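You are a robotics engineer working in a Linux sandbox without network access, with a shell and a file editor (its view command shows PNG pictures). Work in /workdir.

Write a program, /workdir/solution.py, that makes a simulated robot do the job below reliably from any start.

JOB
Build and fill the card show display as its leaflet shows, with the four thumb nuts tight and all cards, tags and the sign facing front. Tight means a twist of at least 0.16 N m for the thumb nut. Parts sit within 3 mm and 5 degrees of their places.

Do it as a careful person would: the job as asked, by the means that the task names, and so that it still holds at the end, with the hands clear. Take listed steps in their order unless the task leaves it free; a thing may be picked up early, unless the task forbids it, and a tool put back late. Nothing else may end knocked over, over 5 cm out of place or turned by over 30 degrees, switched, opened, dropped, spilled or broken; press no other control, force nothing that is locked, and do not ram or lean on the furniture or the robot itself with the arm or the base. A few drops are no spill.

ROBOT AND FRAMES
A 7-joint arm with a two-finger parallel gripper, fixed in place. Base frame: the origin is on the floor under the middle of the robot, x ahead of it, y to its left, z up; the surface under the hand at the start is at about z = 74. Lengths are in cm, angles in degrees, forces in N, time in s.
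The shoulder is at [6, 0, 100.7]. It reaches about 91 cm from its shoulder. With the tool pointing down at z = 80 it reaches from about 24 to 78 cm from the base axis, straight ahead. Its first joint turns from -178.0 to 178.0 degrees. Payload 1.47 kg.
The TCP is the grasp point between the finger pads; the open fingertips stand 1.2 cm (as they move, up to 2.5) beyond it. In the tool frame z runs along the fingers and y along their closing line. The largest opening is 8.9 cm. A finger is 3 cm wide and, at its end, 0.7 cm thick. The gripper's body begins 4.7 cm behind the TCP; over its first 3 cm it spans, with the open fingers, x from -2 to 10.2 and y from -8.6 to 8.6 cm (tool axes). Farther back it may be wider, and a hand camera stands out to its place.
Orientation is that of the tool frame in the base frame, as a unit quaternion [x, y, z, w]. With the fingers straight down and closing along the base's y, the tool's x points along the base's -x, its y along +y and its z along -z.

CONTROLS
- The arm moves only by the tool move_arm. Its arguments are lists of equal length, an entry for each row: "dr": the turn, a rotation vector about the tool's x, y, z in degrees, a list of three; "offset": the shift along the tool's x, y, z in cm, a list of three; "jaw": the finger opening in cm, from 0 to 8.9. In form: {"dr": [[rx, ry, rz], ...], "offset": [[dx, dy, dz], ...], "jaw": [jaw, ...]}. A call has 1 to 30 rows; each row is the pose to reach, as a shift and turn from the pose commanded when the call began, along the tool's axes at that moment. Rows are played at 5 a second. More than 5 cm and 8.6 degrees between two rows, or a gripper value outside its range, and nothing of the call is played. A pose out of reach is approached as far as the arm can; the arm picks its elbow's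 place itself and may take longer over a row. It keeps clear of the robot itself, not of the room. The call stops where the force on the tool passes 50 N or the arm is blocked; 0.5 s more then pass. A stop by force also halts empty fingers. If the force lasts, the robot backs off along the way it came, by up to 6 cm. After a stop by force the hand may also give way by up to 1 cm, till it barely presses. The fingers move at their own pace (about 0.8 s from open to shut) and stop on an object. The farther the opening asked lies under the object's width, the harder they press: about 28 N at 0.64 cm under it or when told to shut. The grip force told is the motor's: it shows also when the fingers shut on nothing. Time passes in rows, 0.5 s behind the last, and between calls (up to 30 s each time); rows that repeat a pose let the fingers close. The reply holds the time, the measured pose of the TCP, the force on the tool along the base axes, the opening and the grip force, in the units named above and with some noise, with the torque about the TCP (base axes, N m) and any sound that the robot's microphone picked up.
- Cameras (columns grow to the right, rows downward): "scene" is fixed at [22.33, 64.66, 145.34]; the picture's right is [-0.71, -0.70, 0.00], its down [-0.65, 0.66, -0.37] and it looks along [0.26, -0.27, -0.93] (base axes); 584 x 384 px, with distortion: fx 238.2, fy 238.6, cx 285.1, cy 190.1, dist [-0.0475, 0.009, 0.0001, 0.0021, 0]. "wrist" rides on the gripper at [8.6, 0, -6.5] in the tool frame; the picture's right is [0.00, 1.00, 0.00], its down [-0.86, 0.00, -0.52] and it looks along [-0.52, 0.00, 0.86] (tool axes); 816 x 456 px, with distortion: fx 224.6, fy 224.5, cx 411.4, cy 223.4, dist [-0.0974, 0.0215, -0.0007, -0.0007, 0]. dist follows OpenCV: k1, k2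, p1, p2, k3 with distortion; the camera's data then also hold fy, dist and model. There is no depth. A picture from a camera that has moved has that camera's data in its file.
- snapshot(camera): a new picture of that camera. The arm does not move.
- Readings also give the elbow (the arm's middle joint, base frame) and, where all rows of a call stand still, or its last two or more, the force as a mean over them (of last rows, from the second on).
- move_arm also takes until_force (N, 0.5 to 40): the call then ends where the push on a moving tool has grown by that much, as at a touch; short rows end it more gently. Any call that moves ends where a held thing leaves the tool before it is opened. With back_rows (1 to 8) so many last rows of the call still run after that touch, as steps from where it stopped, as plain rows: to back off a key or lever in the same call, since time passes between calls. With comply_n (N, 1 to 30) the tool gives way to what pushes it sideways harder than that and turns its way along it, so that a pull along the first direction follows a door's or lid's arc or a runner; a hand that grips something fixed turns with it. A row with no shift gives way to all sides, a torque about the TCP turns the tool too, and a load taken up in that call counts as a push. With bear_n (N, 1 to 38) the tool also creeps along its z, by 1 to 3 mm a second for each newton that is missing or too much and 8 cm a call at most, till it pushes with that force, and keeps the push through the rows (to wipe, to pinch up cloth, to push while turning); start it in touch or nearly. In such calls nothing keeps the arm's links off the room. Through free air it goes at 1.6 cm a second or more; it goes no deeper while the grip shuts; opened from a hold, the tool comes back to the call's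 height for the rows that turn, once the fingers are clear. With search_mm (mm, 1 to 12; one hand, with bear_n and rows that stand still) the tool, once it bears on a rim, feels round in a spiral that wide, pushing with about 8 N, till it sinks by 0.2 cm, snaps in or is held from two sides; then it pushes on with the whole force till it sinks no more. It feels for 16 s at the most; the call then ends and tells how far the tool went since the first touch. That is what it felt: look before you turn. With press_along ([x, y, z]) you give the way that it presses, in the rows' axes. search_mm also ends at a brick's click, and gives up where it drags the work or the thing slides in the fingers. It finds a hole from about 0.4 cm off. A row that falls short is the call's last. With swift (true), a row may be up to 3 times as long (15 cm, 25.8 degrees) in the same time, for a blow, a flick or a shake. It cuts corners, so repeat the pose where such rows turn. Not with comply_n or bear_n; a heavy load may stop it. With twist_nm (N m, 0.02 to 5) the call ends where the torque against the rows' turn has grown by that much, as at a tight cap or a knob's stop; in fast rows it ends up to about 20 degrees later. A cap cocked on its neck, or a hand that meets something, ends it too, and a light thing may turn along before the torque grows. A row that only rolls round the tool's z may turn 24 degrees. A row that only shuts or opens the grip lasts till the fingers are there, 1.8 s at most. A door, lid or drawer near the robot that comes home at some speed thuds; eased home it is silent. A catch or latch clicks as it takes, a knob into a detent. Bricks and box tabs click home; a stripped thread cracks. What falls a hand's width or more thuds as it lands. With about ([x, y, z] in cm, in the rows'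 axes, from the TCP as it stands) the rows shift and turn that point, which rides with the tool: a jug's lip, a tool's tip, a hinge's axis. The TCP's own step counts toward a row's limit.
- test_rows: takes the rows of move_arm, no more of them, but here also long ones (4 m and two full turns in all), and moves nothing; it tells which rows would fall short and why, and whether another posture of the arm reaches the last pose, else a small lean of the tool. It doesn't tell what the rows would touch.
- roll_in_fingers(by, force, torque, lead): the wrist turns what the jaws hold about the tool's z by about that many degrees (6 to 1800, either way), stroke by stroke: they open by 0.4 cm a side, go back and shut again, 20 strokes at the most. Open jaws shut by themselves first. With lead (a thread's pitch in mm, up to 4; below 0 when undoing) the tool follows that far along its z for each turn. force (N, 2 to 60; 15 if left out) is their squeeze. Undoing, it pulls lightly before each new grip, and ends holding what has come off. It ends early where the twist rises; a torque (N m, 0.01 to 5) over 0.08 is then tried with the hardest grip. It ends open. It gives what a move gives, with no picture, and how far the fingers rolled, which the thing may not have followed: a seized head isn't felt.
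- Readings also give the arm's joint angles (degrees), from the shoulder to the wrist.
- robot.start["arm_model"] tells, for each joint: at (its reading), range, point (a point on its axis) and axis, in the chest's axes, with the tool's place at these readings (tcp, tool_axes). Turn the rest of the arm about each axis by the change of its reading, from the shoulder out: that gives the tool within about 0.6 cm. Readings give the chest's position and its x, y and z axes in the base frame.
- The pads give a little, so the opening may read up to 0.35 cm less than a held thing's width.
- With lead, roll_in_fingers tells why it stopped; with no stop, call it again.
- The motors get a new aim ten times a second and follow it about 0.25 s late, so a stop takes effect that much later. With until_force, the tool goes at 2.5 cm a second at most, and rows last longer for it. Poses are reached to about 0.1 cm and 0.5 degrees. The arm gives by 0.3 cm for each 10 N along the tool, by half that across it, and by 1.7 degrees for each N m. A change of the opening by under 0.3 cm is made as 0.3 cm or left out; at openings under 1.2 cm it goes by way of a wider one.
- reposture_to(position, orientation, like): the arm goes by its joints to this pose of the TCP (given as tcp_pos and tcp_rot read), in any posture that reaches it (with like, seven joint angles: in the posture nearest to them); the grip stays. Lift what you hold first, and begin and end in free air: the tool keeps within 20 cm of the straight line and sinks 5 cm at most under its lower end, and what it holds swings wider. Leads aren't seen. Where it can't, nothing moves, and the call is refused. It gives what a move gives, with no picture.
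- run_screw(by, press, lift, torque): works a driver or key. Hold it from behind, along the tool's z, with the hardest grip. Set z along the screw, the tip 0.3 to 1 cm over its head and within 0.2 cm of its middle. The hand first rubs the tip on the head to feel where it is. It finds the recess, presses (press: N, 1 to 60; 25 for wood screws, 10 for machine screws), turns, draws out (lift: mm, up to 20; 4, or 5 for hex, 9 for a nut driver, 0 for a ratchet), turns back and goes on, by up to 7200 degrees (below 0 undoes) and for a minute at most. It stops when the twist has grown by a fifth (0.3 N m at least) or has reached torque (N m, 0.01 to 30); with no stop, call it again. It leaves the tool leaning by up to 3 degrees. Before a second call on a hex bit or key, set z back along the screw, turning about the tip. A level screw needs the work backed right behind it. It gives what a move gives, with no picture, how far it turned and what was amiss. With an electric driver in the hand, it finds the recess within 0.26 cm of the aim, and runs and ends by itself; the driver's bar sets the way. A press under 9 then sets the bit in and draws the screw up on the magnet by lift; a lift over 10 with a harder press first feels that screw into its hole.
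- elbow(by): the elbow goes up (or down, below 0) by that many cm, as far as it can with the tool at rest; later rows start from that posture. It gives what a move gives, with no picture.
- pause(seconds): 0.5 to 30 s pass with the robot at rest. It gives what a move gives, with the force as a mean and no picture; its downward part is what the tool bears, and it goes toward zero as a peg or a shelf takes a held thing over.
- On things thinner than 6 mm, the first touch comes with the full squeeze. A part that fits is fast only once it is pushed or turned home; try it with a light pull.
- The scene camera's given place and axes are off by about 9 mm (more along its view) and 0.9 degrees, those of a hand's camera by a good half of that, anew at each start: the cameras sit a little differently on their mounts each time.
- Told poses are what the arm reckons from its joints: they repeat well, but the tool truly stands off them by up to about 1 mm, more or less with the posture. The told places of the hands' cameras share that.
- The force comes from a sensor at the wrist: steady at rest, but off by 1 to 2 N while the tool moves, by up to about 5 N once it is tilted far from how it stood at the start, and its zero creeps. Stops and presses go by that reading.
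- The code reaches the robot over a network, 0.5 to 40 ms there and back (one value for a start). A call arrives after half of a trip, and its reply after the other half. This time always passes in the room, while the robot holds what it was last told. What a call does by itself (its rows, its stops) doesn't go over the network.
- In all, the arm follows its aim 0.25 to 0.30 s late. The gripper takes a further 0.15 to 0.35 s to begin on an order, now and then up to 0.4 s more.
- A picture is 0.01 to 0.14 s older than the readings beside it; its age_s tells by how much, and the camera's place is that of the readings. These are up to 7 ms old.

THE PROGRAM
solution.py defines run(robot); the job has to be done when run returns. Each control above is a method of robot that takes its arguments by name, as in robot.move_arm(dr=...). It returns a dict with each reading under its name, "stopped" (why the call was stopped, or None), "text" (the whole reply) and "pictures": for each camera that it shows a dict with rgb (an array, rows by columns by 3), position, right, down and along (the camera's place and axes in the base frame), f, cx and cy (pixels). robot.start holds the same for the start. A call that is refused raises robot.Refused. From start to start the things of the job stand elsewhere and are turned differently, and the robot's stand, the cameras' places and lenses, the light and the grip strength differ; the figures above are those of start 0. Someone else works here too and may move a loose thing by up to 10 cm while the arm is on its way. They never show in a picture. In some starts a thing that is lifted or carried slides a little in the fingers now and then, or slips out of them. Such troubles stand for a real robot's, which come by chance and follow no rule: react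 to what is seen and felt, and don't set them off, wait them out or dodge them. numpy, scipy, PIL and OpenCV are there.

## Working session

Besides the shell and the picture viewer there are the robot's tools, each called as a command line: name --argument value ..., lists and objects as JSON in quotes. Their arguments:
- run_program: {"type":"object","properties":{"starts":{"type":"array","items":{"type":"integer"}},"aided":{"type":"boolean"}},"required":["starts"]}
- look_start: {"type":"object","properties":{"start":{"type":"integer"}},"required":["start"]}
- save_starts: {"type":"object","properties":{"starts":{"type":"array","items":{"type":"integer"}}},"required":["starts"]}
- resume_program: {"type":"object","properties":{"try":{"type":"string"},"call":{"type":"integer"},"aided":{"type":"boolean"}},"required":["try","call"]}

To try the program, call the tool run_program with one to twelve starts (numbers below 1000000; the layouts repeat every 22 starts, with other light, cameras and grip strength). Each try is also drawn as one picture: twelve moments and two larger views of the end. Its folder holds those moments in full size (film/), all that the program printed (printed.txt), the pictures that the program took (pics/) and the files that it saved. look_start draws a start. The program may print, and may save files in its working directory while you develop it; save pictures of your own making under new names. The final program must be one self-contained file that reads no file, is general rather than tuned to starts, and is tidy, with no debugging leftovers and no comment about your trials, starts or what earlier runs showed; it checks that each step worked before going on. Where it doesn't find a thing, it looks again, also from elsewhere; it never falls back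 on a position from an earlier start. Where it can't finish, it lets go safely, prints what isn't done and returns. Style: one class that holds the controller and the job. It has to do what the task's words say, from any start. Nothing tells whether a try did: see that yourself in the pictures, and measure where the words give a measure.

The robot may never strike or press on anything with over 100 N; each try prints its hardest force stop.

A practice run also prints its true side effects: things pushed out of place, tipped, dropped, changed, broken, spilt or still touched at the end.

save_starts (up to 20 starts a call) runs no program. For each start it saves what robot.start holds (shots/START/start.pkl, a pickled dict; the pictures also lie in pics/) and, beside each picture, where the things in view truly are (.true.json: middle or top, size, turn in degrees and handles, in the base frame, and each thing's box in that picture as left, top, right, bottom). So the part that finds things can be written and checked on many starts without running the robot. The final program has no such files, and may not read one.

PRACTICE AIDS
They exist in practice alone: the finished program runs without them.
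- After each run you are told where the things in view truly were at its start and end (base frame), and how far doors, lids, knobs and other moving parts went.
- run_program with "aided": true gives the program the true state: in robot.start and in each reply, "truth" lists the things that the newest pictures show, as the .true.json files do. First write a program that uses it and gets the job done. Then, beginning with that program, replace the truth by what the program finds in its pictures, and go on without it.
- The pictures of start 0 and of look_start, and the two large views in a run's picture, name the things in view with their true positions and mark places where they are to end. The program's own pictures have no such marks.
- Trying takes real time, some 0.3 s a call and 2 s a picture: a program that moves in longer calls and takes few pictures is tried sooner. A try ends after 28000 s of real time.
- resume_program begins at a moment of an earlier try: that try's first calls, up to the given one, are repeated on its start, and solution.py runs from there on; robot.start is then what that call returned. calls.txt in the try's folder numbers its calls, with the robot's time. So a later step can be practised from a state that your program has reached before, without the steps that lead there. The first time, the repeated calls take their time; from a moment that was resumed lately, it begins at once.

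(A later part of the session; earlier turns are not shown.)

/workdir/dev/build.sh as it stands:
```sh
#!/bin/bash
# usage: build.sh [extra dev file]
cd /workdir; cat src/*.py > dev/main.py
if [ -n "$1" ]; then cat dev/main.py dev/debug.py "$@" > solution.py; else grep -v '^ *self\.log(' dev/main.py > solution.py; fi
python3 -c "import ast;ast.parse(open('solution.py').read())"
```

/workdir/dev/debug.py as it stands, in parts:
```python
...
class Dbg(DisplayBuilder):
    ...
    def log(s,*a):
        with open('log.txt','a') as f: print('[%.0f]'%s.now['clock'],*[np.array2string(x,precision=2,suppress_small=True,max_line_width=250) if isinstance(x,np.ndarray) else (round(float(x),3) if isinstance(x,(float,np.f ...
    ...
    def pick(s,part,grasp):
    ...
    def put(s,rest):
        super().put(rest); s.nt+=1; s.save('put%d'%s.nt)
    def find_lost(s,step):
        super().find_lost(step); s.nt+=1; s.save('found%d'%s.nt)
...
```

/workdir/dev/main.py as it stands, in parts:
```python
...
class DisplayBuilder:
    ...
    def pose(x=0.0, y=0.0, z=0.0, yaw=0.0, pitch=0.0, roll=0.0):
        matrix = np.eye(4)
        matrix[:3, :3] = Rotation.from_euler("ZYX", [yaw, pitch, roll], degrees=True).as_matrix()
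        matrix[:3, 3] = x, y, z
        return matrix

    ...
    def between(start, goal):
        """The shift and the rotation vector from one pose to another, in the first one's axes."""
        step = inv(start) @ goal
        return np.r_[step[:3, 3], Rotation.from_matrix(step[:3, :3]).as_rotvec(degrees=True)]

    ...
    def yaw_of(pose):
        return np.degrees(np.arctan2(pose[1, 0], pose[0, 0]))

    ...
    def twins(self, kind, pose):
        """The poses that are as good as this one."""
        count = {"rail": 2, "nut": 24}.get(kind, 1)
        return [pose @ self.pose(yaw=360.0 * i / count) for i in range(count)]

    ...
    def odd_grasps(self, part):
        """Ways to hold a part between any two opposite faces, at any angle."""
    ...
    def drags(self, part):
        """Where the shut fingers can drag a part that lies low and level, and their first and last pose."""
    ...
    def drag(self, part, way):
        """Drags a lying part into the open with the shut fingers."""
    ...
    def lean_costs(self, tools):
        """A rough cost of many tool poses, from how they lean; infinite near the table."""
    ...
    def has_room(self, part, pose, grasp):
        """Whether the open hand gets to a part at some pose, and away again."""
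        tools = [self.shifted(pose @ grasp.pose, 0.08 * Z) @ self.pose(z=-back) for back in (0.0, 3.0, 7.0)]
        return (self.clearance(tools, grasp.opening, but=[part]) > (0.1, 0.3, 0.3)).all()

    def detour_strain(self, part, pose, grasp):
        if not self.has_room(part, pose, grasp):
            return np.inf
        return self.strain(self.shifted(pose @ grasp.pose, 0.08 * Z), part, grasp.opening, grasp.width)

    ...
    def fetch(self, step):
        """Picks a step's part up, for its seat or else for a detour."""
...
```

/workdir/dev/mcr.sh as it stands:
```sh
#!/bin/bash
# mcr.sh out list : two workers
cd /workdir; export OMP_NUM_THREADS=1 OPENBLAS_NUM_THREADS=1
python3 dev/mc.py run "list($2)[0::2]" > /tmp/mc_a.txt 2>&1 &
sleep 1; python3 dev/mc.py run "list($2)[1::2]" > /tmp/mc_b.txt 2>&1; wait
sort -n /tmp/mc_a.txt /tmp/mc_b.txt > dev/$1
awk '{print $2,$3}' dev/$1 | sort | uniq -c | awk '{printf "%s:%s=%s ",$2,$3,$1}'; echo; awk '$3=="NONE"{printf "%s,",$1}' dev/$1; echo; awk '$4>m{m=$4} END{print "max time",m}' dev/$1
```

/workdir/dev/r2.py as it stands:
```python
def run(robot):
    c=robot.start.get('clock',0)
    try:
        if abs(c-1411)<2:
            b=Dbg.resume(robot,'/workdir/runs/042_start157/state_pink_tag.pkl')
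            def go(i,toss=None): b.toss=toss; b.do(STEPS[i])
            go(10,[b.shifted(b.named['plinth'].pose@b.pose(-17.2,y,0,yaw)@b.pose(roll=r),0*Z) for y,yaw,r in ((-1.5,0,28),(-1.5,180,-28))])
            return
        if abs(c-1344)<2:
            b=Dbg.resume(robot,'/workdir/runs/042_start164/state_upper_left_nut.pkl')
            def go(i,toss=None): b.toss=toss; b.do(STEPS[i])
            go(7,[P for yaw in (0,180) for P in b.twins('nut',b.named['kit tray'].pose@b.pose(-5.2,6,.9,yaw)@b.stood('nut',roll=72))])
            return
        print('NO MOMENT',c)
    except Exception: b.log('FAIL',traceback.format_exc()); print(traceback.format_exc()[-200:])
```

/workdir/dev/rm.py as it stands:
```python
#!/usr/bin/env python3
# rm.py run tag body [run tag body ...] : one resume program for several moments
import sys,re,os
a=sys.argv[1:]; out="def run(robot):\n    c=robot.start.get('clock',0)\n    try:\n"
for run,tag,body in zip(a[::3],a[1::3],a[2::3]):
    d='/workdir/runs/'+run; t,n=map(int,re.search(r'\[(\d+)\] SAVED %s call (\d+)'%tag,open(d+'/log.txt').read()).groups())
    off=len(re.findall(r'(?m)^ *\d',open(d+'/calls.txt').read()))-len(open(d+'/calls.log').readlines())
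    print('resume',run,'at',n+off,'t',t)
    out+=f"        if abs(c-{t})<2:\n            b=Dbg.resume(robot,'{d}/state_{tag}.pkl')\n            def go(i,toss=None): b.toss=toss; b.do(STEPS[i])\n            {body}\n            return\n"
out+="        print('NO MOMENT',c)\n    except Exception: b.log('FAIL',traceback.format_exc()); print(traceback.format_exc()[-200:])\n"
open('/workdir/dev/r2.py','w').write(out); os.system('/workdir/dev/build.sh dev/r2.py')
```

```bash
cd /workdir && cat >> dev/debug.py <<'E'
    def lay(s,part,tray,poses):
        G=[g for g in s.odd_grasps(part) if g.cost<20 and g.width==2.5]; O=[]
        for P in s.twins(part.kind,part.pose):
            for g in G:
                for R in poses:
                    c=s.lean_costs(np.array([P@g.pose,tray.pose@R@g.pose])).sum()+g.cost
                    if np.isfinite(c): O.append((c,P,g,R))
        for c,P,g,R in sorted(O,key=lambda o:o[0]):
            if s.has_room(part,tray.pose@R,g) and np.isfinite(s.detour_strain(part,P,g)+s.detour_strain(part,tray.pose@R,g)):
                part.pose=P; s.detour=SimpleNamespace(tray=tray,pose=R,depth=0.0); s.pick(part,g); s.put(s.detour); return
        s.log('NO LAY')
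    def force_drag(s,step,pitch,roll):
        part=[t for t in s.things if t.name==step[0]][0]; old=s.pressing_tools
        s.pressing_tools=lambda p,pt:[o for o in old(p,pt) if (abs(o[1][2,0])>.4)==pitch and (abs(o[1][2,1])>.2)==roll]
        D=s.drags(part); del s.pressing_tools
        s.log('DRAGS',len(D))
        if not D: return
        w=max(D,key=lambda d:min(5,norm(d.pose[:2,3]-part.pose[:2,3]))+abs(s.yaw_of(d.motion))-.1*d.cost)
        s.drag(part,w); want=part.pose; s.find_lost(step); s.log('DRAG MISS',s.between(want,part.pose))
E
python3 dev/rm.py 046_start157 found2 "b.force_drag(STEPS[10],True,False); b.force_drag(STEPS[10],False,True); go(10)" 042_start164 upper_left_nut "k=b.named['kit tray']; n=[t for t in b.things if t.kind=='nut' and t.name is None][0]; b.lay(n,k,[b.pose(-5.3,6,1.1,yaw)@b.stood('nut',roll=90) for yaw in (0,180,20,-20,160,200)]); go(7)"
```

```text
resume 046_start157 at 514 t 1483
resume 042_start164 at 553 t 1344
```

resume_program --try "046_start157" --call 514 --aided true

```text
start 157: the program ran to its end; ended at 2066 s after 234 calls; force stops 0; side effects: none; picture: runs/048_start157/film.png
truly, at the start (base frame, cm): display plinth middle [45.5, 36.4, 75.1], turned -50.0 degrees; slotted rail middle [68.3, 11.9, 76.0], turned -131.0 degrees; slotted rail middle [71.0, 5.6, 76.0], turned 43.0 degrees; stepped side middle [57.9, 9.4, 80.3], turned -47.0 degrees; stepped side middle [68.2, 18.9, 80.3], turned -47.0 degrees; red card slab middle [17.8, 62.6, 81.7], turned -47.0 degrees; blue card slab middle [7.7, 53.1, 81.7], turned -47.0 degrees; yellow card slab middle [24.5, 68.9, 81.7], turned -47.0 degrees; green card slab middle [14.4, 59.4, 81.7], turned -47.0 degrees; purple card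 slab middle [21.2, 65.7, 81.7], turned -47.0 degrees; orange card slab middle [11.1, 56.2, 81.7], turned -47.0 degrees; white price tag middle [20.3, 48.5, 77.0], turned -47.0 degrees; pink price tag middle [24.7, 52.6, 77.0], turned -47.0 degrees; teal price tag middle [16.0, 44.4, 77.0], turned -47.0 degrees; display sign middle [30.4, 58.2, 76.4], turned -47.0 degrees; thumb nut middle [51.3, 12.1, 75.6], turned 133.0 degrees
truly, at the end (base frame, cm): display plinth middle [45.5, 36.4, 75.1], turned -50.0 degrees; slotted rail middle [51.1, 41.1, 83.5], turned -50.0 degrees; slotted rail middle [46.5, 37.2, 79.5], turned 130.0 degrees; stepped side middle [57.0, 29.3, 80.2], turned -51.0 degrees; stepped side middle [40.6, 49.0, 80.2], turned -51.0 degrees; red card slab middle [17.8, 62.6, 81.7], turned -47.0 degrees; blue card slab middle [7.8, 53.1, 81.7], turned -47.0 degrees; yellow card slab middle [24.5, 68.9, 81.7], turned -47.0 degrees; green card slab middle [14.5, 59.4, 81.7], turned -47.0 degrees; purple card slab middle [21.2, 65.7, 81.7], turned -47.0 degrees; orange card slab middle [11.1, 56.3, 81.7], turned -47.0 degrees; white price tag middle [42.1, 33.5, 77.3], turned -50.0 degrees; pink price tag middle [46.5, 37.2, 81.7], turned -50.0 degrees; teal price tag middle [51.2, 41.2, 85.7], turned -50.0 degrees; display sign middle [30.4, 58.2, 76.4], turned -47.0 degrees; thumb nut middle [38.3, 47.1, 81.3], turned -119.0 degrees
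```

resume_program --try "042_start164" --call 553 --aided true

```text
start 164: the program ran to its end; ended at 1557 s after 36 calls; force stops 0; side effects: none; picture: runs/049_start164/film.png
truly, at the start (base frame, cm): display plinth middle [48.3, -0.5, 75.1], turned -84.0 degrees; slotted rail middle [43.9, -35.5, 76.0], turned 2.0 degrees; slotted rail middle [41.9, -45.3, 75.7], turned 10.0 degrees; stepped side middle [36.7, -29.6, 80.3], turned -88.0 degrees; stepped side middle [50.7, -29.1, 80.3], turned -88.0 degrees; red card slab middle [45.0, 37.4, 81.7], turned -90.0 degrees; blue card slab middle [31.2, 37.4, 81.7], turned -90.0 degrees; yellow card slab middle [54.2, 37.5, 81.7], turned -90.0 degrees; green card slab middle [40.4, 37.4, 81.7], turned -90.0 degrees; purple card slab middle [49.6, 37.5, 81.7], turned -90.0 degrees; orange card slab middle [35.8, 37.4, 81.7], turned -90.0 degrees; white price tag middle [37.3, 25.4, 77.0], turned -90.0 degrees; pink price tag middle [43.3, 25.4, 77.0], turned -90.0 degrees; teal price tag middle [31.3, 25.4, 77.0], turned -90.0 degrees; display sign middle [51.3, 25.7, 76.4], turned -90.0 degrees; thumb nut middle [31.8, -25.1, 75.6], turned -123.0 degrees
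truly, at the end (base frame, cm): display plinth middle [48.3, -0.5, 75.1], turned -84.0 degrees; slotted rail middle [49.6, -0.4, 79.5], turned -84.0 degrees; slotted rail middle [55.5, 0.1, 83.5], turned -84.0 degrees; stepped side middle [53.7, -12.9, 80.2], turned -85.0 degrees; stepped side middle [51.2, 12.6, 80.2], turned -85.0 degrees; red card slab middle [45.0, 37.4, 81.7], turned -90.0 degrees; blue card slab middle [31.2, 37.4, 81.7], turned -90.0 degrees; yellow card slab middle [54.2, 37.5, 81.7], turned -90.0 degrees; green card slab middle [40.4, 37.4, 81.7], turned -90.0 degrees; purple card slab middle [49.6, 37.5, 81.7], turned -90.0 degrees; orange card slab middle [35.8, 37.4, 81.7], turned -90.0 degrees; white price tag middle [37.3, 25.4, 77.0], turned -90.0 degrees; pink price tag middle [43.3, 25.4, 77.0], turned -90.0 degrees; teal price tag middle [31.3, 25.4, 77.0], turned -90.0 degrees; display sign middle [51.3, 25.7, 76.4], turned -90.0 degrees; thumb nut middle [56.7, -12.6, 85.3], turned -6.0 degrees
```

```bash
cd /workdir; grep -v -E "tap |align|likeliest|rim|felt|SAVED" runs/048_start157/log.txt | cut -c1-190 | head -50; echo; grep -v -E "tap |align|likeliest|rim|felt|SAVED" runs/049_start164/log.txt | cut -c1-190 | head -50
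```

```text
[1483] DRAGS 22
[1500]   dragged [-4.33 -0.   -2.49 -0.   -0.    0.  ] 30.0 [ 0.01 -0.06 -0.11  0.02 -0.04  0.08] [-0.1 -0.7  4.5] [0.04 0.   0.04]
[1501] LOST teal tag [30.49 46.29 77.12]
[1539]   print False [2.24 0.08 1.84 2.25]
[1539]   found 0.896 90 T:-0.0 0.1 0.1 tilt 90 !!
[1539] DRAG MISS [ 0.01 -0.01 -0.19 -0.03 -0.02 -0.01]
[1539] DRAGS 20
[1562]   dragged [ 5. -0.  0. -0.  0. -0.] 20.0 [ 0.02 -0.06  0.14 -0.07 -0.02  0.1 ] [-0.7 -1.2  3.1] [0.07 0.02 0.02]
[1563] LOST teal tag [34.49 49.61 77.12]
[1609]   print False [2.33 0.02 1.86 2.34]
[1609]   found 0.879 90 T:-0.0 0.1 0.1 tilt 90 !!
[1609] DRAG MISS [ 0.02 -0.01  0.01 -0.04 -0.36 -0.04]
[1609] STEP teal tag
[1620]   plan 514 59:1.8+18 w4.2 l0 36:0.2+18 w4.2 l0 36:4.7+20 w3.4 l60 3:2.7+20 w3.4 l-29 1.057
[1620] pick teal tag [ 0.1  -2.28  2.1 ] [-0. -0.  1.] 4.2 5.1
[1650]   update teal tag 1.0 1.0 [-0.01  0.02  0.04  0.01  0.14 -0.13]
[1656]   ground 0.05 [-0.6 -0.1  1.1] [ 0.04 -0.05  0.02]
[1661]   gripped 0.0 [-0.22 -0.4   2.3 ] [ 0.06 -0.07  0.01] [ 0.06  0.25 -0.3  -0.07 -0.12 -0.15] [ 60.8  31.9   0.1 108.4   0.   39.6 -69.5]
[1665] RETRY the fingers missed it [('teal price tag', [35.0, 50.3, 74.1], 131.0, 90)]
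[1666] LOST teal tag [34.44 49.59 77.12]
[1716]   print False [ 2.46 -0.    1.88  2.47]
[1716]   found 0.901 89 T:-0.0 0.1 0.0 tilt 90 !!
[1716]   plan 526 59:4.4+19 w4.2 l14 39:0.3+19 w4.2 l15 39:4.7+20 w3.4 l60 3:2.7+20 w3.4 l-29 1.057
[1716] pick teal tag [ 0.1  -2.59  2.1 ] [-0.26 -0.    0.97] 4.2 5.1
[1758]   update teal tag 0.861 0.857 [-0.01  0.01  0.02  0.01  0.09 -0.  ]
[1764]   ground 0.014 [-0.3 -0.5  0.5] [ 0.07 -0.01  0.03]
[1770]   gripped 4.22 [-0.39 -0.46  0.51] [ 0.1  -0.05  0.04] [-0.02 -0.01 -0.04  0.06 -0.03 -0.32] [ 79.6  41.7 -18.3  93.7  -1.9  52.3 115.1]
[1773]   lifted 4.22 [-0.4 -0.4  0.2] [ 0.08 -0.04  0.03] T:-0.0 -0.0 -0.0 tilt 90 !!
[1785]   held T:0.1 0.0 0.0 tilt 90 !!
[1785]   watch 0.842 0.923 [0.05 0.1  0.02 0.02 0.02 0.65] T:0.1 0.0 0.0 tilt 90 !!
[1798] LOST teal tag [68.9  11.46 77.12]
[1836]   print False [2.45 1.82 0.14 2.44]
[1836]   found 0.939 90 T:0.1 -0.0 0.0 tilt 90 !!
[1836]   plan 61 59:2.9+21 w3.4 l45 1:4.7+21 w3.4 l-45 1.066
[1836] pick teal tag [ 0.   -2.7   3.97] [-0.71  0.    0.71] 3.4 4.3
[1860]   update teal tag 1.0 1.0 [ 0.07  0.01 -0.02  0.   -0.56  0.01]
[1866]   ground 0.113 [-0.6 -0.4  1.1] [ 0.01 -0.05 -0.03]
[1870]   gripped 3.4 [-0.56 -0.31  0.33] [ 0.   -0.03 -0.04] [-0.03  0.04 -0.06  0.21  0.02  0.2 ] [ -24.3   52.7   24.7   83.6   31.1   55.9 -115.3]
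[1872]   lifted 3.4 [-0.5 -0.5  0.1] [ 0.05 -0.04 -0.05] T:0.1 -0.1 0.1 tilt 90 !!
[1890]   held T:0.0 0.1 0.1 tilt 4 !!
[1890]   watch 0.927 0.842 [ 0.05  0.19  0.08  0.53  0.   -0.02] T:0.0 0.1 0.1 tilt 4 !!
[1912]   home [ 0.04  0.06  0.01  0.18 -0.2  -0.11] [-0.1  0.   0.5] [0.05 0.   0.01]
[1927] LOST teal tag [20.39 48.5  77.12]
[1970]   print False [-0.3   0.08  0.13  0.03]
[1970]   found 0.873 4 T:0.1 -0.1 0.0 tilt 3 !!
[1970] pick teal tag [ 0.   -0.    4.15] [0. 0. 1.] 0.3 1.9
[1990]   gripped 0.3 [-0.83 -0.75  0.49] [ 0.08 -0.07  0.02] [-0.01 -0.02 -0.01 -0.3   0.2  -0.06] [ 73.2  22.1   0.3 119.6  -0.2  38.6 120.3]
[1993]   lifted 0.3 [-0.6 -0.5  0.3] [ 0.08 -0.09  0.01] T:0.0 -0.0 0.0 tilt 0
[2001]   held T:0.0 -0.0 0.1 tilt 0
[2001]   update upper rail 0.986 1.0 [ 0.02  0.01  0.   -0.    0.01 -0.05]

[1344] NO LAY
[1344] STEP upper right nut
[1344] pick None [0.   0.   2.74] [-0.  0.  1.] 2.5 4.1
[1360]   update nut 0.8 0.781 [ 0.11  0.04 -0.01  0.    0.    0.  ]
[1364]   gripped 2.32 [-0.23  0.15  0.33] [-0.04  0.01 -0.02] [ 0.01  0.   -0.03 -0.3   0.17  0.  ] [-17.    2.7 -26.8 151.9   2.   25.6  14.4]
[1367]   lifted 2.32 [-0.6  0.  -0.4] [ 0.03 -0.07 -0.02] T:0.1 -0.1 -0.0 tilt 0
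[1377]   held T:0.0 -0.1 0.0 tilt 0
[1377]   update upper rail 0.962 0.917 [-0.03  0.01  0.04  0.02 -0.07 -0.02]
[1392]   home [-0.05  0.01  0.57 -0.33 -0.08  0.05] [ 0.1 -0.4  0.7] [-0.03 -0.02 -0.01]
[1463]   roll ['', 'fingers rolled: 1180.0', 'strokes: 7'] [  0.04  -0.01   3.05  39.58 175.59  -1.08]
[1523]   roll ['', 'fingers rolled: 900.0', 'strokes: 6'] [  -0.02   -0.01    2.77  -40.75 -174.85    0.9 ]
[1546]   roll ['', 'fingers rolled: 85.0', 'strokes: 3', 'stopped: the twist at the wrist rose to the torque asked for'] [   0.02    0.01    2.74   93.6  -152.95    0.36]
[1548]   tight True [ 0.   0.2 -0.2] [-0.01 -0.07 -0.22]
[1557]   stance upper right nut 0.949 -0.0 T:0.1 0.0 0.0 tilt 0
```

```bash
cd /workdir && python3 dev/rm.py 042_start164 upper_left_nut "k=b.named['kit tray']; n=[t for t in b.things if t.kind=='nut' and t.name is None][0]; b.lay(n,k,[b.pose(x,6,1.1,yaw)@b.stood('nut',roll=90) for x in (-6.0,-6.5,-7) for yaw in (0,180,20,-20,160,200,45,-45,135,-135)]); b.find_lost(STEPS[7]); GRIP_AXES['nut']=(2,); b.fetch(STEPS[7]); GRIP_AXES['nut']=(0,1,2); go(7)"
```

```text
resume 042_start164 at 553 t 1344
```

resume_program --try "042_start164" --call 553 --aided true

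```text
start 164: the program ran to its end; ended at 1468 s after 43 calls; force stops 0; side effects: none; picture: runs/050_start164/film.png
truly, at the start (base frame, cm): display plinth middle [48.3, -0.5, 75.1], turned -84.0 degrees; slotted rail middle [43.9, -35.5, 76.0], turned 2.0 degrees; slotted rail middle [41.9, -45.3, 75.7], turned 10.0 degrees; stepped side middle [36.7, -29.6, 80.3], turned -88.0 degrees; stepped side middle [50.7, -29.1, 80.3], turned -88.0 degrees; red card slab middle [45.0, 37.4, 81.7], turned -90.0 degrees; blue card slab middle [31.2, 37.4, 81.7], turned -90.0 degrees; yellow card slab middle [54.2, 37.5, 81.7], turned -90.0 degrees; green card slab middle [40.4, 37.4, 81.7], turned -90.0 degrees; purple card slab middle [49.6, 37.5, 81.7], turned -90.0 degrees; orange card slab middle [35.8, 37.4, 81.7], turned -90.0 degrees; white price tag middle [37.3, 25.4, 77.0], turned -90.0 degrees; pink price tag middle [43.3, 25.4, 77.0], turned -90.0 degrees; teal price tag middle [31.3, 25.4, 77.0], turned -90.0 degrees; display sign middle [51.3, 25.7, 76.4], turned -90.0 degrees; thumb nut middle [31.8, -25.1, 75.6], turned -123.0 degrees
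truly, at the end (base frame, cm): display plinth middle [48.3, -0.5, 75.1], turned -84.0 degrees; slotted rail middle [49.6, -0.4, 79.5], turned -84.0 degrees; slotted rail middle [55.6, 0.1, 83.5], turned -84.0 degrees; stepped side middle [53.8, -12.9, 80.2], turned -84.0 degrees; stepped side middle [51.3, 12.6, 80.2], turned -85.0 degrees; red card slab middle [45.0, 37.4, 81.7], turned -90.0 degrees; blue card slab middle [31.2, 37.4, 81.7], turned -90.0 degrees; green card slab middle [40.4, 37.4, 81.7], turned -90.0 degrees; purple card slab middle [49.6, 37.5, 81.7], turned -90.0 degrees; orange card slab middle [35.8, 37.4, 81.7], turned -90.0 degrees; display sign middle [51.3, 25.7, 76.4], turned -90.0 degrees; thumb nut middle [49.4, -24.8, 76.1], turned -90.0 degrees; thumb nut middle [48.3, 12.3, 81.3], turned -163.0 degrees; thumb nut middle [50.8, -13.2, 81.3], turned 173.0 degrees; display parts board middle [43.7, -31.4, 75.0], turned -88.0 degrees; leaflet middle [77.1, -4.2, 87.3], turned -90.0 degrees
.make_room(parts[0])
    ~~~~~~~~~~~~~~^^^^^^^^^^
  File "solution.py", line 2114, in make_room
    raise RuntimeError("it can't be grasped where it is")
RuntimeError: it can't be grasped where it is
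```

```bash
cd /workdir; grep -v -E "tap |align|likeliest|rim|felt|SAVED" runs/050_start164/log.txt | cut -c1-190 | head -70
```

```text
[1344] pick None [0.   1.58 3.09] [-0.97 -0.    0.26] 2.5 3.4
[1384]   update nut 0.79 0.75 [-0.06 -0.12 -0.01  0.   -0.    0.  ]
[1392]   gripped 2.43 [-0.9   0.73  4.98] [-0.45  0.07 -0.15] [ 0.05 -0.03 -0.01 -0.02 -0.4  -0.11] [ -53.8   54.8  -13.3   87.6   33.   112.8 -169.8]
[1394]   lifted 2.43 [-0.7 -0.2  0.6] [-0.12 -0.01 -0.13] T:-0.1 0.1 -0.0 tilt 0
[1411]   held T:0.1 0.1 0.1 tilt 90 !!
[1427] LOST nut [ 50.21 -24.6   75.67]
[1444] loose nut [0.5  0.3  0.24 0.17 0.13 0.13 0.   0.  ]
[1468]   found 0.814 89 T:0.1 -0.0 -0.1 tilt 90 !!
[1468] FAIL Traceback (most recent call last):
  File "solution.py", line 2405, in run
    k=b.named['kit tray']; n=[t for t in b.things if t.kind=='nut' and t.name is None][0]; b.lay(n,k,[b.pose(x,6,1.1,yaw)@b.stood('nut',roll=90) for x in (-6.0,-6.5,-7) for yaw in (0,180,20,
                                                                                                                                                                                              
  File "solution.py", line 2208, in fetch
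    self.make_room(parts[0])
    ~~~~~~~~~~~~~~^^^^^^^^^^
  File "solution.py", line 2114, in make_room
    raise RuntimeError("it can't be grasped where it is")
RuntimeError: it can't be grasped where it is
```

```bash
cd /workdir && cat >> dev/debug.py <<'E'
    def force_first(s,step,w):
        old=s.has_room
        s.has_room=lambda part,pose,g:(norm(pose[:3,3]-part.pose[:3,3])>.01 or abs(g.width-w)<.01) and old(part,pose,g)
        s.drags=lambda p:[]
        s.fetch(step); del s.has_room, s.drags
E
grep SAVED runs/050_start164/log.txt; python3 dev/rm.py 050_start164 found2 "b.force_first(STEPS[7],1.5); go(7)"
```

```text
[1427] SAVED put2 call 24
[1468] SAVED found3 call 43Traceback (most recent call last):
  File "/workdir/dev/rm.py", line 6, in <module>
    d='/workdir/runs/'+run; t,n=map(int,re.search(r'\[(\d+)\] SAVED %s call (\d+)'%tag,open(d+'/log.txt').read()).groups())
                                        ^^^^^^^^^^^^^^^^^^^^^^^^^^^^^^^^^^^^^^^^^^^^^^^^^^^^^^^^^^^^^^^^^^^^^^^^^^^^^^^^
AttributeError: 'NoneType' object has no attribute 'groups'
```

```bash
cd /workdir && python3 dev/rm.py 050_start164 found3 "b.force_first(STEPS[7],1.5); go(7)"
```

```text
resume 050_start164 at 596 t 1468
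```

resume_program --try "050_start164" --call 596 --aided true

```text
start 164: the program ran to its end; ended at 1845 s after 119 calls; force stops 0; side effects: none; picture: runs/051_start164/film.png
truly, at the start (base frame, cm): display plinth middle [48.3, -0.5, 75.1], turned -84.0 degrees; slotted rail middle [43.9, -35.5, 76.0], turned 2.0 degrees; slotted rail middle [41.9, -45.3, 75.7], turned 10.0 degrees; stepped side middle [36.7, -29.6, 80.3], turned -88.0 degrees; stepped side middle [50.7, -29.1, 80.3], turned -88.0 degrees; red card slab middle [45.0, 37.4, 81.7], turned -90.0 degrees; blue card slab middle [31.2, 37.4, 81.7], turned -90.0 degrees; yellow card slab middle [54.2, 37.5, 81.7], turned -90.0 degrees; green card slab middle [40.4, 37.4, 81.7], turned -90.0 degrees; purple card slab middle [49.6, 37.5, 81.7], turned -90.0 degrees; orange card slab middle [35.8, 37.4, 81.7], turned -90.0 degrees; white price tag middle [37.3, 25.4, 77.0], turned -90.0 degrees; pink price tag middle [43.3, 25.4, 77.0], turned -90.0 degrees; teal price tag middle [31.3, 25.4, 77.0], turned -90.0 degrees; display sign middle [51.3, 25.7, 76.4], turned -90.0 degrees; thumb nut middle [31.8, -25.1, 75.6], turned -123.0 degrees
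truly, at the end (base frame, cm): display plinth middle [48.3, -0.5, 75.1], turned -84.0 degrees; slotted rail middle [49.6, -0.4, 79.5], turned -84.0 degrees; slotted rail middle [55.5, 0.1, 83.5], turned -84.0 degrees; stepped side middle [53.7, -12.9, 80.2], turned -84.0 degrees; stepped side middle [51.2, 12.6, 80.2], turned -85.0 degrees; red card slab middle [45.0, 37.4, 81.7], turned -90.0 degrees; blue card slab middle [31.2, 37.4, 81.7], turned -90.0 degrees; yellow card slab middle [54.2, 37.5, 81.7], turned -90.0 degrees; green card slab middle [40.4, 37.4, 81.7], turned -90.0 degrees; purple card slab middle [49.6, 37.5, 81.7], turned -90.0 degrees; orange card slab middle [35.8, 37.4, 81.7], turned -90.0 degrees; white price tag middle [37.3, 25.4, 77.0], turned -90.0 degrees; pink price tag middle [43.3, 25.4, 77.0], turned -90.0 degrees; teal price tag middle [31.3, 25.4, 77.0], turned -90.0 degrees; display sign middle [51.3, 25.7, 76.4], turned -90.0 degrees; thumb nut middle [56.7, -12.6, 85.3], turned 128.0 degrees
```

```bash
cd /workdir; grep -v -E "tap |align|likeliest|rim|felt|SAVED" runs/051_start164/log.txt | cut -c1-190 | head -70
```

```text
[1468]   plan 368 64:1.6+17 w1.5 l0 40:0.7+17 w1.5 l0 40:5.3+18 w2.5 l59 37:1.4+18 w2.5 l-29 0.003
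[1468] pick None [0.25 1.25 0.75] [-0.  0.  1.] 1.5 2.4
[1478]   update nut 0.727 0.708 [ 0.   -0.   -0.09 -0.04  0.06  0.  ]
[1484]   ground 0.111 [-0.6  0.5  1.7] [-0.01 -0.03 -0.03]
[1487]   gripped 1.48 [-0.26  0.12  0.32] [ 0.01  0.01 -0.02] [ 0.04 -0.01  0.03  0.06 -0.08  0.09] [ -49.7   24.7   20.1  121.3  -14.4   36.4 -108.7]
[1489]   lifted 1.48 [-0.2  0.2 -0.5] [-0.01 -0.01 -0.02] T:-0.1 -0.2 -0.0 tilt 91 !!
[1489] STEP upper right nut
[1495]   held T:-0.1 -0.2 -0.0 tilt 91 !!
[1495]   watch 0.35 0.875 [ 0.02 -0.21  0.    0.01 -0.01 -0.  ] T:-0.1 -0.2 -0.0 tilt 91 !!
[1510] LOST nut [ 45.56 -37.31  75.67]
[1526] loose nut [0.32 0.31 0.22 0.2  0.15 0.12 0.06 0.03]
[1543]   found 0.778 89 T:0.0 -0.0 -0.1 tilt 90 !!
[1543]   plan 265 76:5.3+18 w2.5 l59 49:1.4+18 w2.5 l-29 0.001
[1543] pick None [ 0.   -1.34  2.85] [-0.87  0.    0.5 ] 2.5 3.4
[1558]   update nut 0.824 0.824 [ 0.04 -0.01 -0.17 -0.04 -0.25 -0.  ]
[1564]   ground 0.199 [-0.7  0.5  0.8] [-0.01 -0.02 -0.07]
[1569]   gripped 2.32 [-0.83  0.39  0.71] [-0.02  0.01 -0.07] [-0.02  0.   -0.01 -0.16  0.13  0.11] [-100.4   37.    42.5  127.5   92.6   31.3 -156.6]
[1571]   lifted 2.32 [-0.9  0.6 -0.2] [-0.02 -0.01 -0.1 ] T:-0.0 0.2 -0.5 tilt 90 !!
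[1581]   held T:0.0 0.0 -0.7 tilt 0 !!
[1594] LOST nut [ 44.88 -36.88  75.67]
[1610] loose nut [0.86 0.43 0.4  0.21 0.21 0.19 0.16 0.09]
[1634]   found 0.795 0 T:-0.1 -0.1 -0.0 tilt 0
[1634] pick None [0.   0.   2.74] [ 0. -0.  1.] 2.5 4.1
[1642]   update nut 0.841 0.763 [ 0.05 -0.03 -0.    0.   -0.01  0.  ]
[1646]   gripped 2.32 [-0.17  0.09  0.04] [ 0.01  0.01 -0.02] [-0.02  0.02  0.02  0.12  0.04  0.07] [-67.4  30.7  25.2 112.8 -19.5  40.5   7.2]
[1648]   lifted 2.32 [-0.3  0.1 -0.6] [ 0.   -0.02 -0.03] T:-0.0 0.0 0.0 tilt 0
[1658]   held T:-0.1 0.0 0.0 tilt 0
[1658]   update upper rail 0.939 0.783 [-0.02  0.01  0.04  0.02 -0.06  0.01]
[1675]   home [ 0.01  0.02  0.57 -0.08 -0.25  0.3 ] [-0.2 -0.9  0.4] [-0.07  0.02 -0.02]
[1750]   roll ['', 'fingers rolled: 1140.0', 'strokes: 7'] [  -0.11    0.03    2.96   22.49 -178.47    0.36]
[1810]   roll ['', 'fingers rolled: 910.0', 'strokes: 6'] [  -0.1     0.06    2.7     6.11 -179.43    1.62]
[1834]   roll ['', 'fingers rolled: 123.0', 'strokes: 3', 'stopped: the twist at the wrist rose to the torque asked for'] [  -0.09   -0.01    2.61  145.37 -105.17    0.54]
[1836]   tight True [ 0.9 -0.2  0. ] [ 0.03 -0.04 -0.29]
[1845]   stance upper right nut 0.825 -0.004 T:0.1 0.0 0.0 tilt 0
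```

```bash
cd /workdir && dev/build.sh && python3 dev/lint.py | grep -v "no doc"; (dev/mcr.sh mc2.txt "range(302)" > /tmp/mc2.out 2>&1 &) ; cat src/40_vision.py
```

```text
2256 lines; 0 double blanks
    # ------------------------------------------------------------------ pictures

    def look(self):
        """A picture of the hand camera, taken at rest."""
        self.call("pause", seconds=0.5)
        return self.make_view(self.call("snapshot", camera="wrist")["pictures"]["wrist"])

    def make_view(self, picture):
        """A picture with its camera, its noise level and the hand as it then stood."""
        told = self.pose(*picture["position"])
        told[:3, :3] = Rotation.from_matrix(
            np.transpose([picture[axis] for axis in ("right", "down", "along")])).as_matrix()
        image = cv2.GaussianBlur(np.asarray(picture["rgb"], np.float32), (0, 0), 0.6)
        grain = np.median(norm(image[1:, ::4] - image[:-1, ::4], axis=2))
        return SimpleNamespace(
            told=told, image=image, faint=max(4.0, 2.2 * grain), edge_maps={},
            focal=np.array([picture["f"], picture.get("fy", picture["f"])]),
            middle=np.array([picture["cx"], picture["cy"]]) - 0.5, dist=picture.get("dist", np.zeros(5)),
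            tool=self.tool(), opening=self.opening(), held=self.held, grip=self.grip)

    def camera(self, view):
        return view.told @ self.mount_error

    def project(self, view, points):
        """Pixels of points; those beside or behind the camera land far outside the picture."""
        local = self.carry(inv(self.camera(view)), points)
        depth = np.maximum(local[..., 2], 1e-6)
        x, y = local[..., 0] / depth, local[..., 1] / depth
        k1, k2, p1, p2, k3 = view.dist
        r2 = np.minimum(x * x + y * y, 5.0)
        scale = 1.0 + r2 * (k1 + r2 * (k2 + r2 * k3))
        bent = np.stack([x * scale + 2 * p1 * x * y + p2 * (r2 + 2 * x * x),
                         y * scale + p1 * (r2 + 2 * y * y) + 2 * p2 * x * y], -1)
        return np.where((r2 < 5.0)[..., None], bent * view.focal + view.middle, -1e4)

    @staticmethod
    def sample(image, pixels):
        pixels = np.asarray(pixels, np.float32)
        return cv2.remap(image, pixels[..., 0], pixels[..., 1], cv2.INTER_LINEAR)

    def hidden(self, view, points, thing):
        """Which points the hand, the thing itself or other known things hide."""
        placed = [(self.hand_boxes(view.opening)[:-1], view.tool), (thing.shape.boxes, thing.pose)]
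        placed += [(t.shape.boxes, view.tool @ view.grip if t is view.held else t.pose)
                   for t in self.things if all(t is not own for own in (thing, self.lost, *thing.members))]
        middle, axes, half = self.solids(placed)
        half = half - 0.03
        half[:len(placed[0][0])] += [0.15, 0.06, 0.15]
        eye = np.einsum("bki,bk->bi", axes, self.camera(view)[:3, 3] - middle)[:, None]
        rays = (points[None] - middle[:, None]) @ axes - eye
        rays[np.abs(rays) < 1e-9] = 1e-9
        near, far = (-half[:, None] - eye) / rays, (half[:, None] - eye) / rays
        enter, leave = np.minimum(near, far).max(2), np.maximum(near, far).min(2)
        return ((enter < leave) & (enter < 1.0) & (enter > 0.0)).any(0)

    def seen_edges(self, thing, view):
        """A thing's edge samples that a view shows: points, pixels, normals and bright sides."""
        eye = self.carry(inv(thing.pose), self.camera(view)[:3, 3])
        edges = [thing.shape.edges]
        for *foot, height, radius in thing.shape.posts:
            toward = (eye - foot) * [1.0, 1.0, 0.0]
            span = max(norm(toward), 1.01 * radius)
            toward, cosine = toward / span, radius / span
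            for side in (1.0, -1.0):
                rim = foot + radius * (cosine * toward
                                       + side * np.sqrt(1 - cosine ** 2) * np.cross(Z, toward))
                edges.append(self.line(rim, rim + height * Z, toward, -toward, (9.0, 9.0)))
        edges = np.vstack(edges)
        sight = eye - edges[:, :3]
        span = norm(sight, axis=1)
        facing = np.c_[(sight * edges[:, 6:9]).sum(1), (sight * edges[:, 9:12]).sum(1)] / span[:, None]
        thin = (facing * edges[:, 12:14]).min(1) * view.focal[0] / span < 2.5
        endwise = np.abs((sight * edges[:, 3:6]).sum(1)) / span > 0.985
        edges = edges[(facing.max(1) > 0.02) & ~((facing.min(1) > 0.0) & thin) & ~endwise]
        points = self.carry(thing.pose, edges[:, :3])
        pixels = self.project(view, points)
        keep = ((pixels > 4.0) & (pixels < np.array(view.image.shape[1::-1]) - 5.0)).all(1)
        if thing.shape.boxes is not None:
            keep[keep] = ~self.hidden(view, points[keep], thing)
        edges, points, pixels = edges[keep], points[keep], pixels[keep]
        along = self.project(view, points + 0.01 * edges[:, 3:6] @ thing.pose[:3, :3].T) - pixels
        normals = along[:, ::-1] * [-1.0, 1.0] / np.maximum(norm(along, axis=1), 1e-9)[:, None]
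        outward = self.project(view, points + 0.01 * edges[:, 9:12] @ thing.pose[:3, :3].T) - pixels
        return points, pixels, normals, -np.sign((outward * normals).sum(1)) * edges[:, 14]

    def nearest_edges(self, view, pixels, normals, bright, radius):
        """How far along each normal the picture has an edge, and that edge's contrast."""
        steps = np.arange(-radius - 1.0, radius + 1.01, 0.25)
        lines = pixels[:, None] + steps[None, :, None] * normals[:, None]
        along = (normals[:, ::-1] * [-1.0, 1.0])[:, None]
        profiles = sum(self.sample(view.image, lines + k * along) for k in (-1.0, 0.0, 1.0)) / 3.0
        slopes, steps = profiles[:, 4:] - profiles[:, :-4], steps[2:-2]
        contrast = norm(slopes, axis=2) * (slopes.sum(2) * bright[:, None] >= 0.0)
        inner = contrast[:, 1:-1]
        peaks = inner * ((inner >= contrast[:, 2:]) & (inner > contrast[:, :-2]))
        best = (np.sqrt(peaks) * np.exp(-0.85 * (steps[1:-1] / radius) ** 2)).argmax(1)
        index = np.arange(len(best))
        before, peak, after = (contrast[index, best + k] for k in range(3))
        nudge = np.clip(0.5 * (before - after) / np.minimum(before - 2 * peak + after, -1e-6), -0.5, 0.5)
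        return steps[best + 1] + 0.25 * nudge, peaks[index, best]

    @staticmethod
    def edge_field(image, faint, blur):
        """Edge strength (at most 1) and doubled edge direction, as two channels."""
        gx, gy = (cv2.Sobel(image, cv2.CV_32F, *order, scale=0.125) for order in ((1, 0), (0, 1)))
        xx, yy, xy = (cv2.GaussianBlur(product.sum(2), (0, 0), 0.7) for product in (gx * gx, gy * gy, gx * gy))
        field = np.dstack([xx - yy, 2 * xy]) / (xx + yy + (1.5 * faint) ** 2)[..., None]
        return cv2.GaussianBlur(field.astype(np.float32), (0, 0), blur)

    # ------------------------------------------------------------------ fitting

    def sweep(self, thing, views, reach, count, about=None, blur=1.0):
        """Moves a thing to the best pose on a grid of shifts and turns of the frame about."""
        about = thing.pose if about is None else about
        grid = [np.linspace(-r, r, n) if r else [0.0] for r, n in zip(reach, count)]
        steps = np.stack(np.meshgrid(*grid, indexing="ij"), -1).reshape(-1, 6)
        moves = about @ self.twists(steps) @ inv(about)
        score, total = np.zeros(len(moves)), 1
        for view in views:
            points, _, normals, _ = self.seen_edges(thing, view)
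            skip = 1 + len(points) // 150
            points, normals = points[::skip], normals[::skip]
            if blur not in view.edge_maps:
                view.edge_maps[blur] = self.edge_field(view.image, view.faint, blur)
            doubled = np.c_[normals[:, 0] ** 2 - normals[:, 1] ** 2, 2 * normals.prod(1)]
            total += len(points)
            for first in range(0, len(moves) * bool(len(points)), 2000):
                part = moves[first:first + 2000]
                moved = points @ part[:, :3, :3].transpose(0, 2, 1) + part[:, None, :3, 3]
                found = self.sample(view.edge_maps[blur], self.project(view, moved))
                score[first:first + 2000] += (found * doubled).sum((1, 2))
        score = score / total - 0.01 * norm(steps / np.maximum(reach, 1e-6), axis=1)
        thing.pose = moves[score.argmax()] @ thing.pose

    def fit(self, thing, views, spread, about=None, radii=(2.5, 1.5, 1.5), calibrate=False):
        """Fits a thing's pose to its edges; spread is how far it may be off in the frame about.

        With calibrate, the camera's place on its mount is fitted along, at last to the fingers too.
        """
        about = thing.pose.copy() if about is None else about
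        spread = np.r_[spread, [0.5] * 3 * calibrate, [0.3] * 3 * calibrate]
        first_pose, first_error, state = thing.pose, self.mount_error, np.zeros(len(spread))
        for radius in radii:
            slopes, misses, weights = [np.zeros((0, len(state)))], [[]], [[]]
            subjects = [(thing, view) for view in views]
            subjects += [(self.fingers(view), view) for view in views if calibrate and radius < 4.5]
            for subject, view in subjects:
                points, pixels, normals, bright = self.seen_edges(subject, view)
                if not len(points):
                    continue
                offsets, contrast = self.nearest_edges(view, pixels, normals, bright, radius)
                pull = np.stack([((self.project(view, points + 0.01 * axis) - pixels) * normals).sum(1)
                                 for axis in (X, Y, Z)], 1) / 0.01
                columns = []
                for frame, sign in [(about, subject is thing)] + [(self.camera(view), -1.0)] * calibrate:
                    local, arm = sign * pull @ frame[:3, :3], self.carry(inv(frame), points)
                    columns += [local, np.radians(np.cross(arm, local))]
                slopes.append(np.hstack(columns))
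                misses.append(offsets)
                weights.append((contrast > view.faint) * np.minimum(1.0, contrast / 25.0)
                               / (0.6 if subject is thing else 0.3) ** 2)
            slopes, misses, weights = np.vstack(slopes), np.hstack(misses), np.hstack(weights)
            step = np.zeros(len(state))
            for softness in (0.6, 0.35, 0.25):
                trust = weights / (1.0 + ((misses - slopes @ step) / (softness * radius)) ** 2)
                step = np.linalg.solve(slopes.T @ (slopes * trust[:, None]) + np.diag(spread ** -2.0),
                                       slopes.T @ (trust * misses) - state / spread ** 2)
            state += step
            thing.pose = about @ self.twists(state[:6]) @ inv(about) @ first_pose
            if calibrate:
                self.mount_error = first_error @ self.twists(state[6:])
        return self.support(thing, views)

    def support(self, thing, views, crosswise=False):
        """The share of a thing's visible edges that the pictures bear out.

        With crosswise, only the edges count that fix the thing along its length.
        """
        if crosswise:
            edges, thing = thing.shape.edges, self.probe(thing)
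            thing.shape = SimpleNamespace(**{**vars(thing.shape), "edges": edges[np.abs(edges[:, 3]) < 0.7]})
        found, total = 0.0, 0
        for view in views:
            points, pixels, normals, bright = self.seen_edges(thing, view)
            if len(points):
                offsets, contrast = self.nearest_edges(view, pixels, normals, bright, 1.5)
                _, other = self.nearest_edges(view, pixels, normals[:, ::-1] * [-1.0, 1.0], 0.0 * bright, 0.5)
                found += ((np.abs(offsets) < 0.8) & (contrast > np.maximum(view.faint, 1.5 * other))).sum()
                total += len(points)
        return found / max(total, 5 if crosswise else 20)

    def spots(self, shape, foot, views, middle, radius, turns, cell, count):
        """The likeliest poses of a shape that stands at height foot, from its tops' edges."""
        level = shape.edges[np.abs(shape.edges[:, 5]) < 0.1]
        tops = {top: level[np.abs(level[:, 2] - top) < 0.01]
                for top in (shape.boxes[0, 1, 2], shape.boxes[:, 1, 2].max())}
        tops = {top: edges for top, edges in tops.items() if len(edges)}
        size = fft.next_fast_len(int(2 * (radius + norm(level[:, :2], axis=1).max()) / cell) + 2)
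        ticks = (np.arange(2 * size) - size - 0.5) * cell / 2
        spectra = {}
        for (number, view), top in itertools.product(enumerate(views), tops):
            pixels = self.project(view, np.stack(np.broadcast_arrays(
                middle[0] + ticks[None], middle[1] + ticks[:, None], foot + top), -1))
            inside = self.sample(np.ones(view.image.shape[:2], np.float32), pixels) > 0.99
            field = self.edge_field(self.sample(view.image, pixels), view.faint, 1.2)
            field *= cv2.erode(inside.astype(np.uint8), np.ones((9, 9), np.uint8))[..., None]
            field = cv2.resize(field, (size, size), interpolation=cv2.INTER_AREA)
            spectra[number, top] = fft.fft2(field[..., 0] + 1j * field[..., 1])
        best, best_turn = np.full((size, size), -1.0), np.zeros((size, size))
        for turn in turns:
            turned, templates = self.pose(yaw=turn)[:2, :2].T, {}
            for top, edges in tops.items():
                cells = np.rint(edges[:, :2] @ turned / cell).astype(int) % size
                template = np.zeros((size, size), np.complex64)
                np.add.at(template, (cells[:, 1], cells[:, 0]), -((edges[:, 3:5] @ turned) @ [1, 1j]) ** 2)
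                templates[top] = np.conj(fft.fft2(template))
            for number in range(len(views)):
                score = fft.ifft2(sum(spectra[number, top] * templates[top] for top in tops)).real
                best_turn[score > best] = turn
                best = np.maximum(best, score)
        ticks = (np.arange(size) - size / 2) * cell
        best[np.hypot(ticks[None], ticks[:, None]) > radius] = -1.0
        poses = []
        for _ in range(count):
            row, column = np.unravel_index(best.argmax(), best.shape)
            poses.append(self.pose(middle[0] + ticks[column], middle[1] + ticks[row], foot,
                                   best_turn[row, column]))
            best[np.hypot(ticks[None] - ticks[column], ticks[:, None] - ticks[row]) < 5 * cell] = -1.0
        return poses

    def settle(self, thing, views, slack=0.6, turn=3.0):
        """Refits an upright thing that is within slack and turn of where it is thought to be."""
        count = 2 * int(np.ceil(slack / 0.15)) + 1
        self.sweep(thing, views, (slack, slack, 0, 0, 0, turn), (count, count, 1, 1, 1, 2 * int(turn) + 1))
        return self.fit(thing, views, (0.3, 0.3, 0.04, 0.1, 0.1, 2.0))
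```

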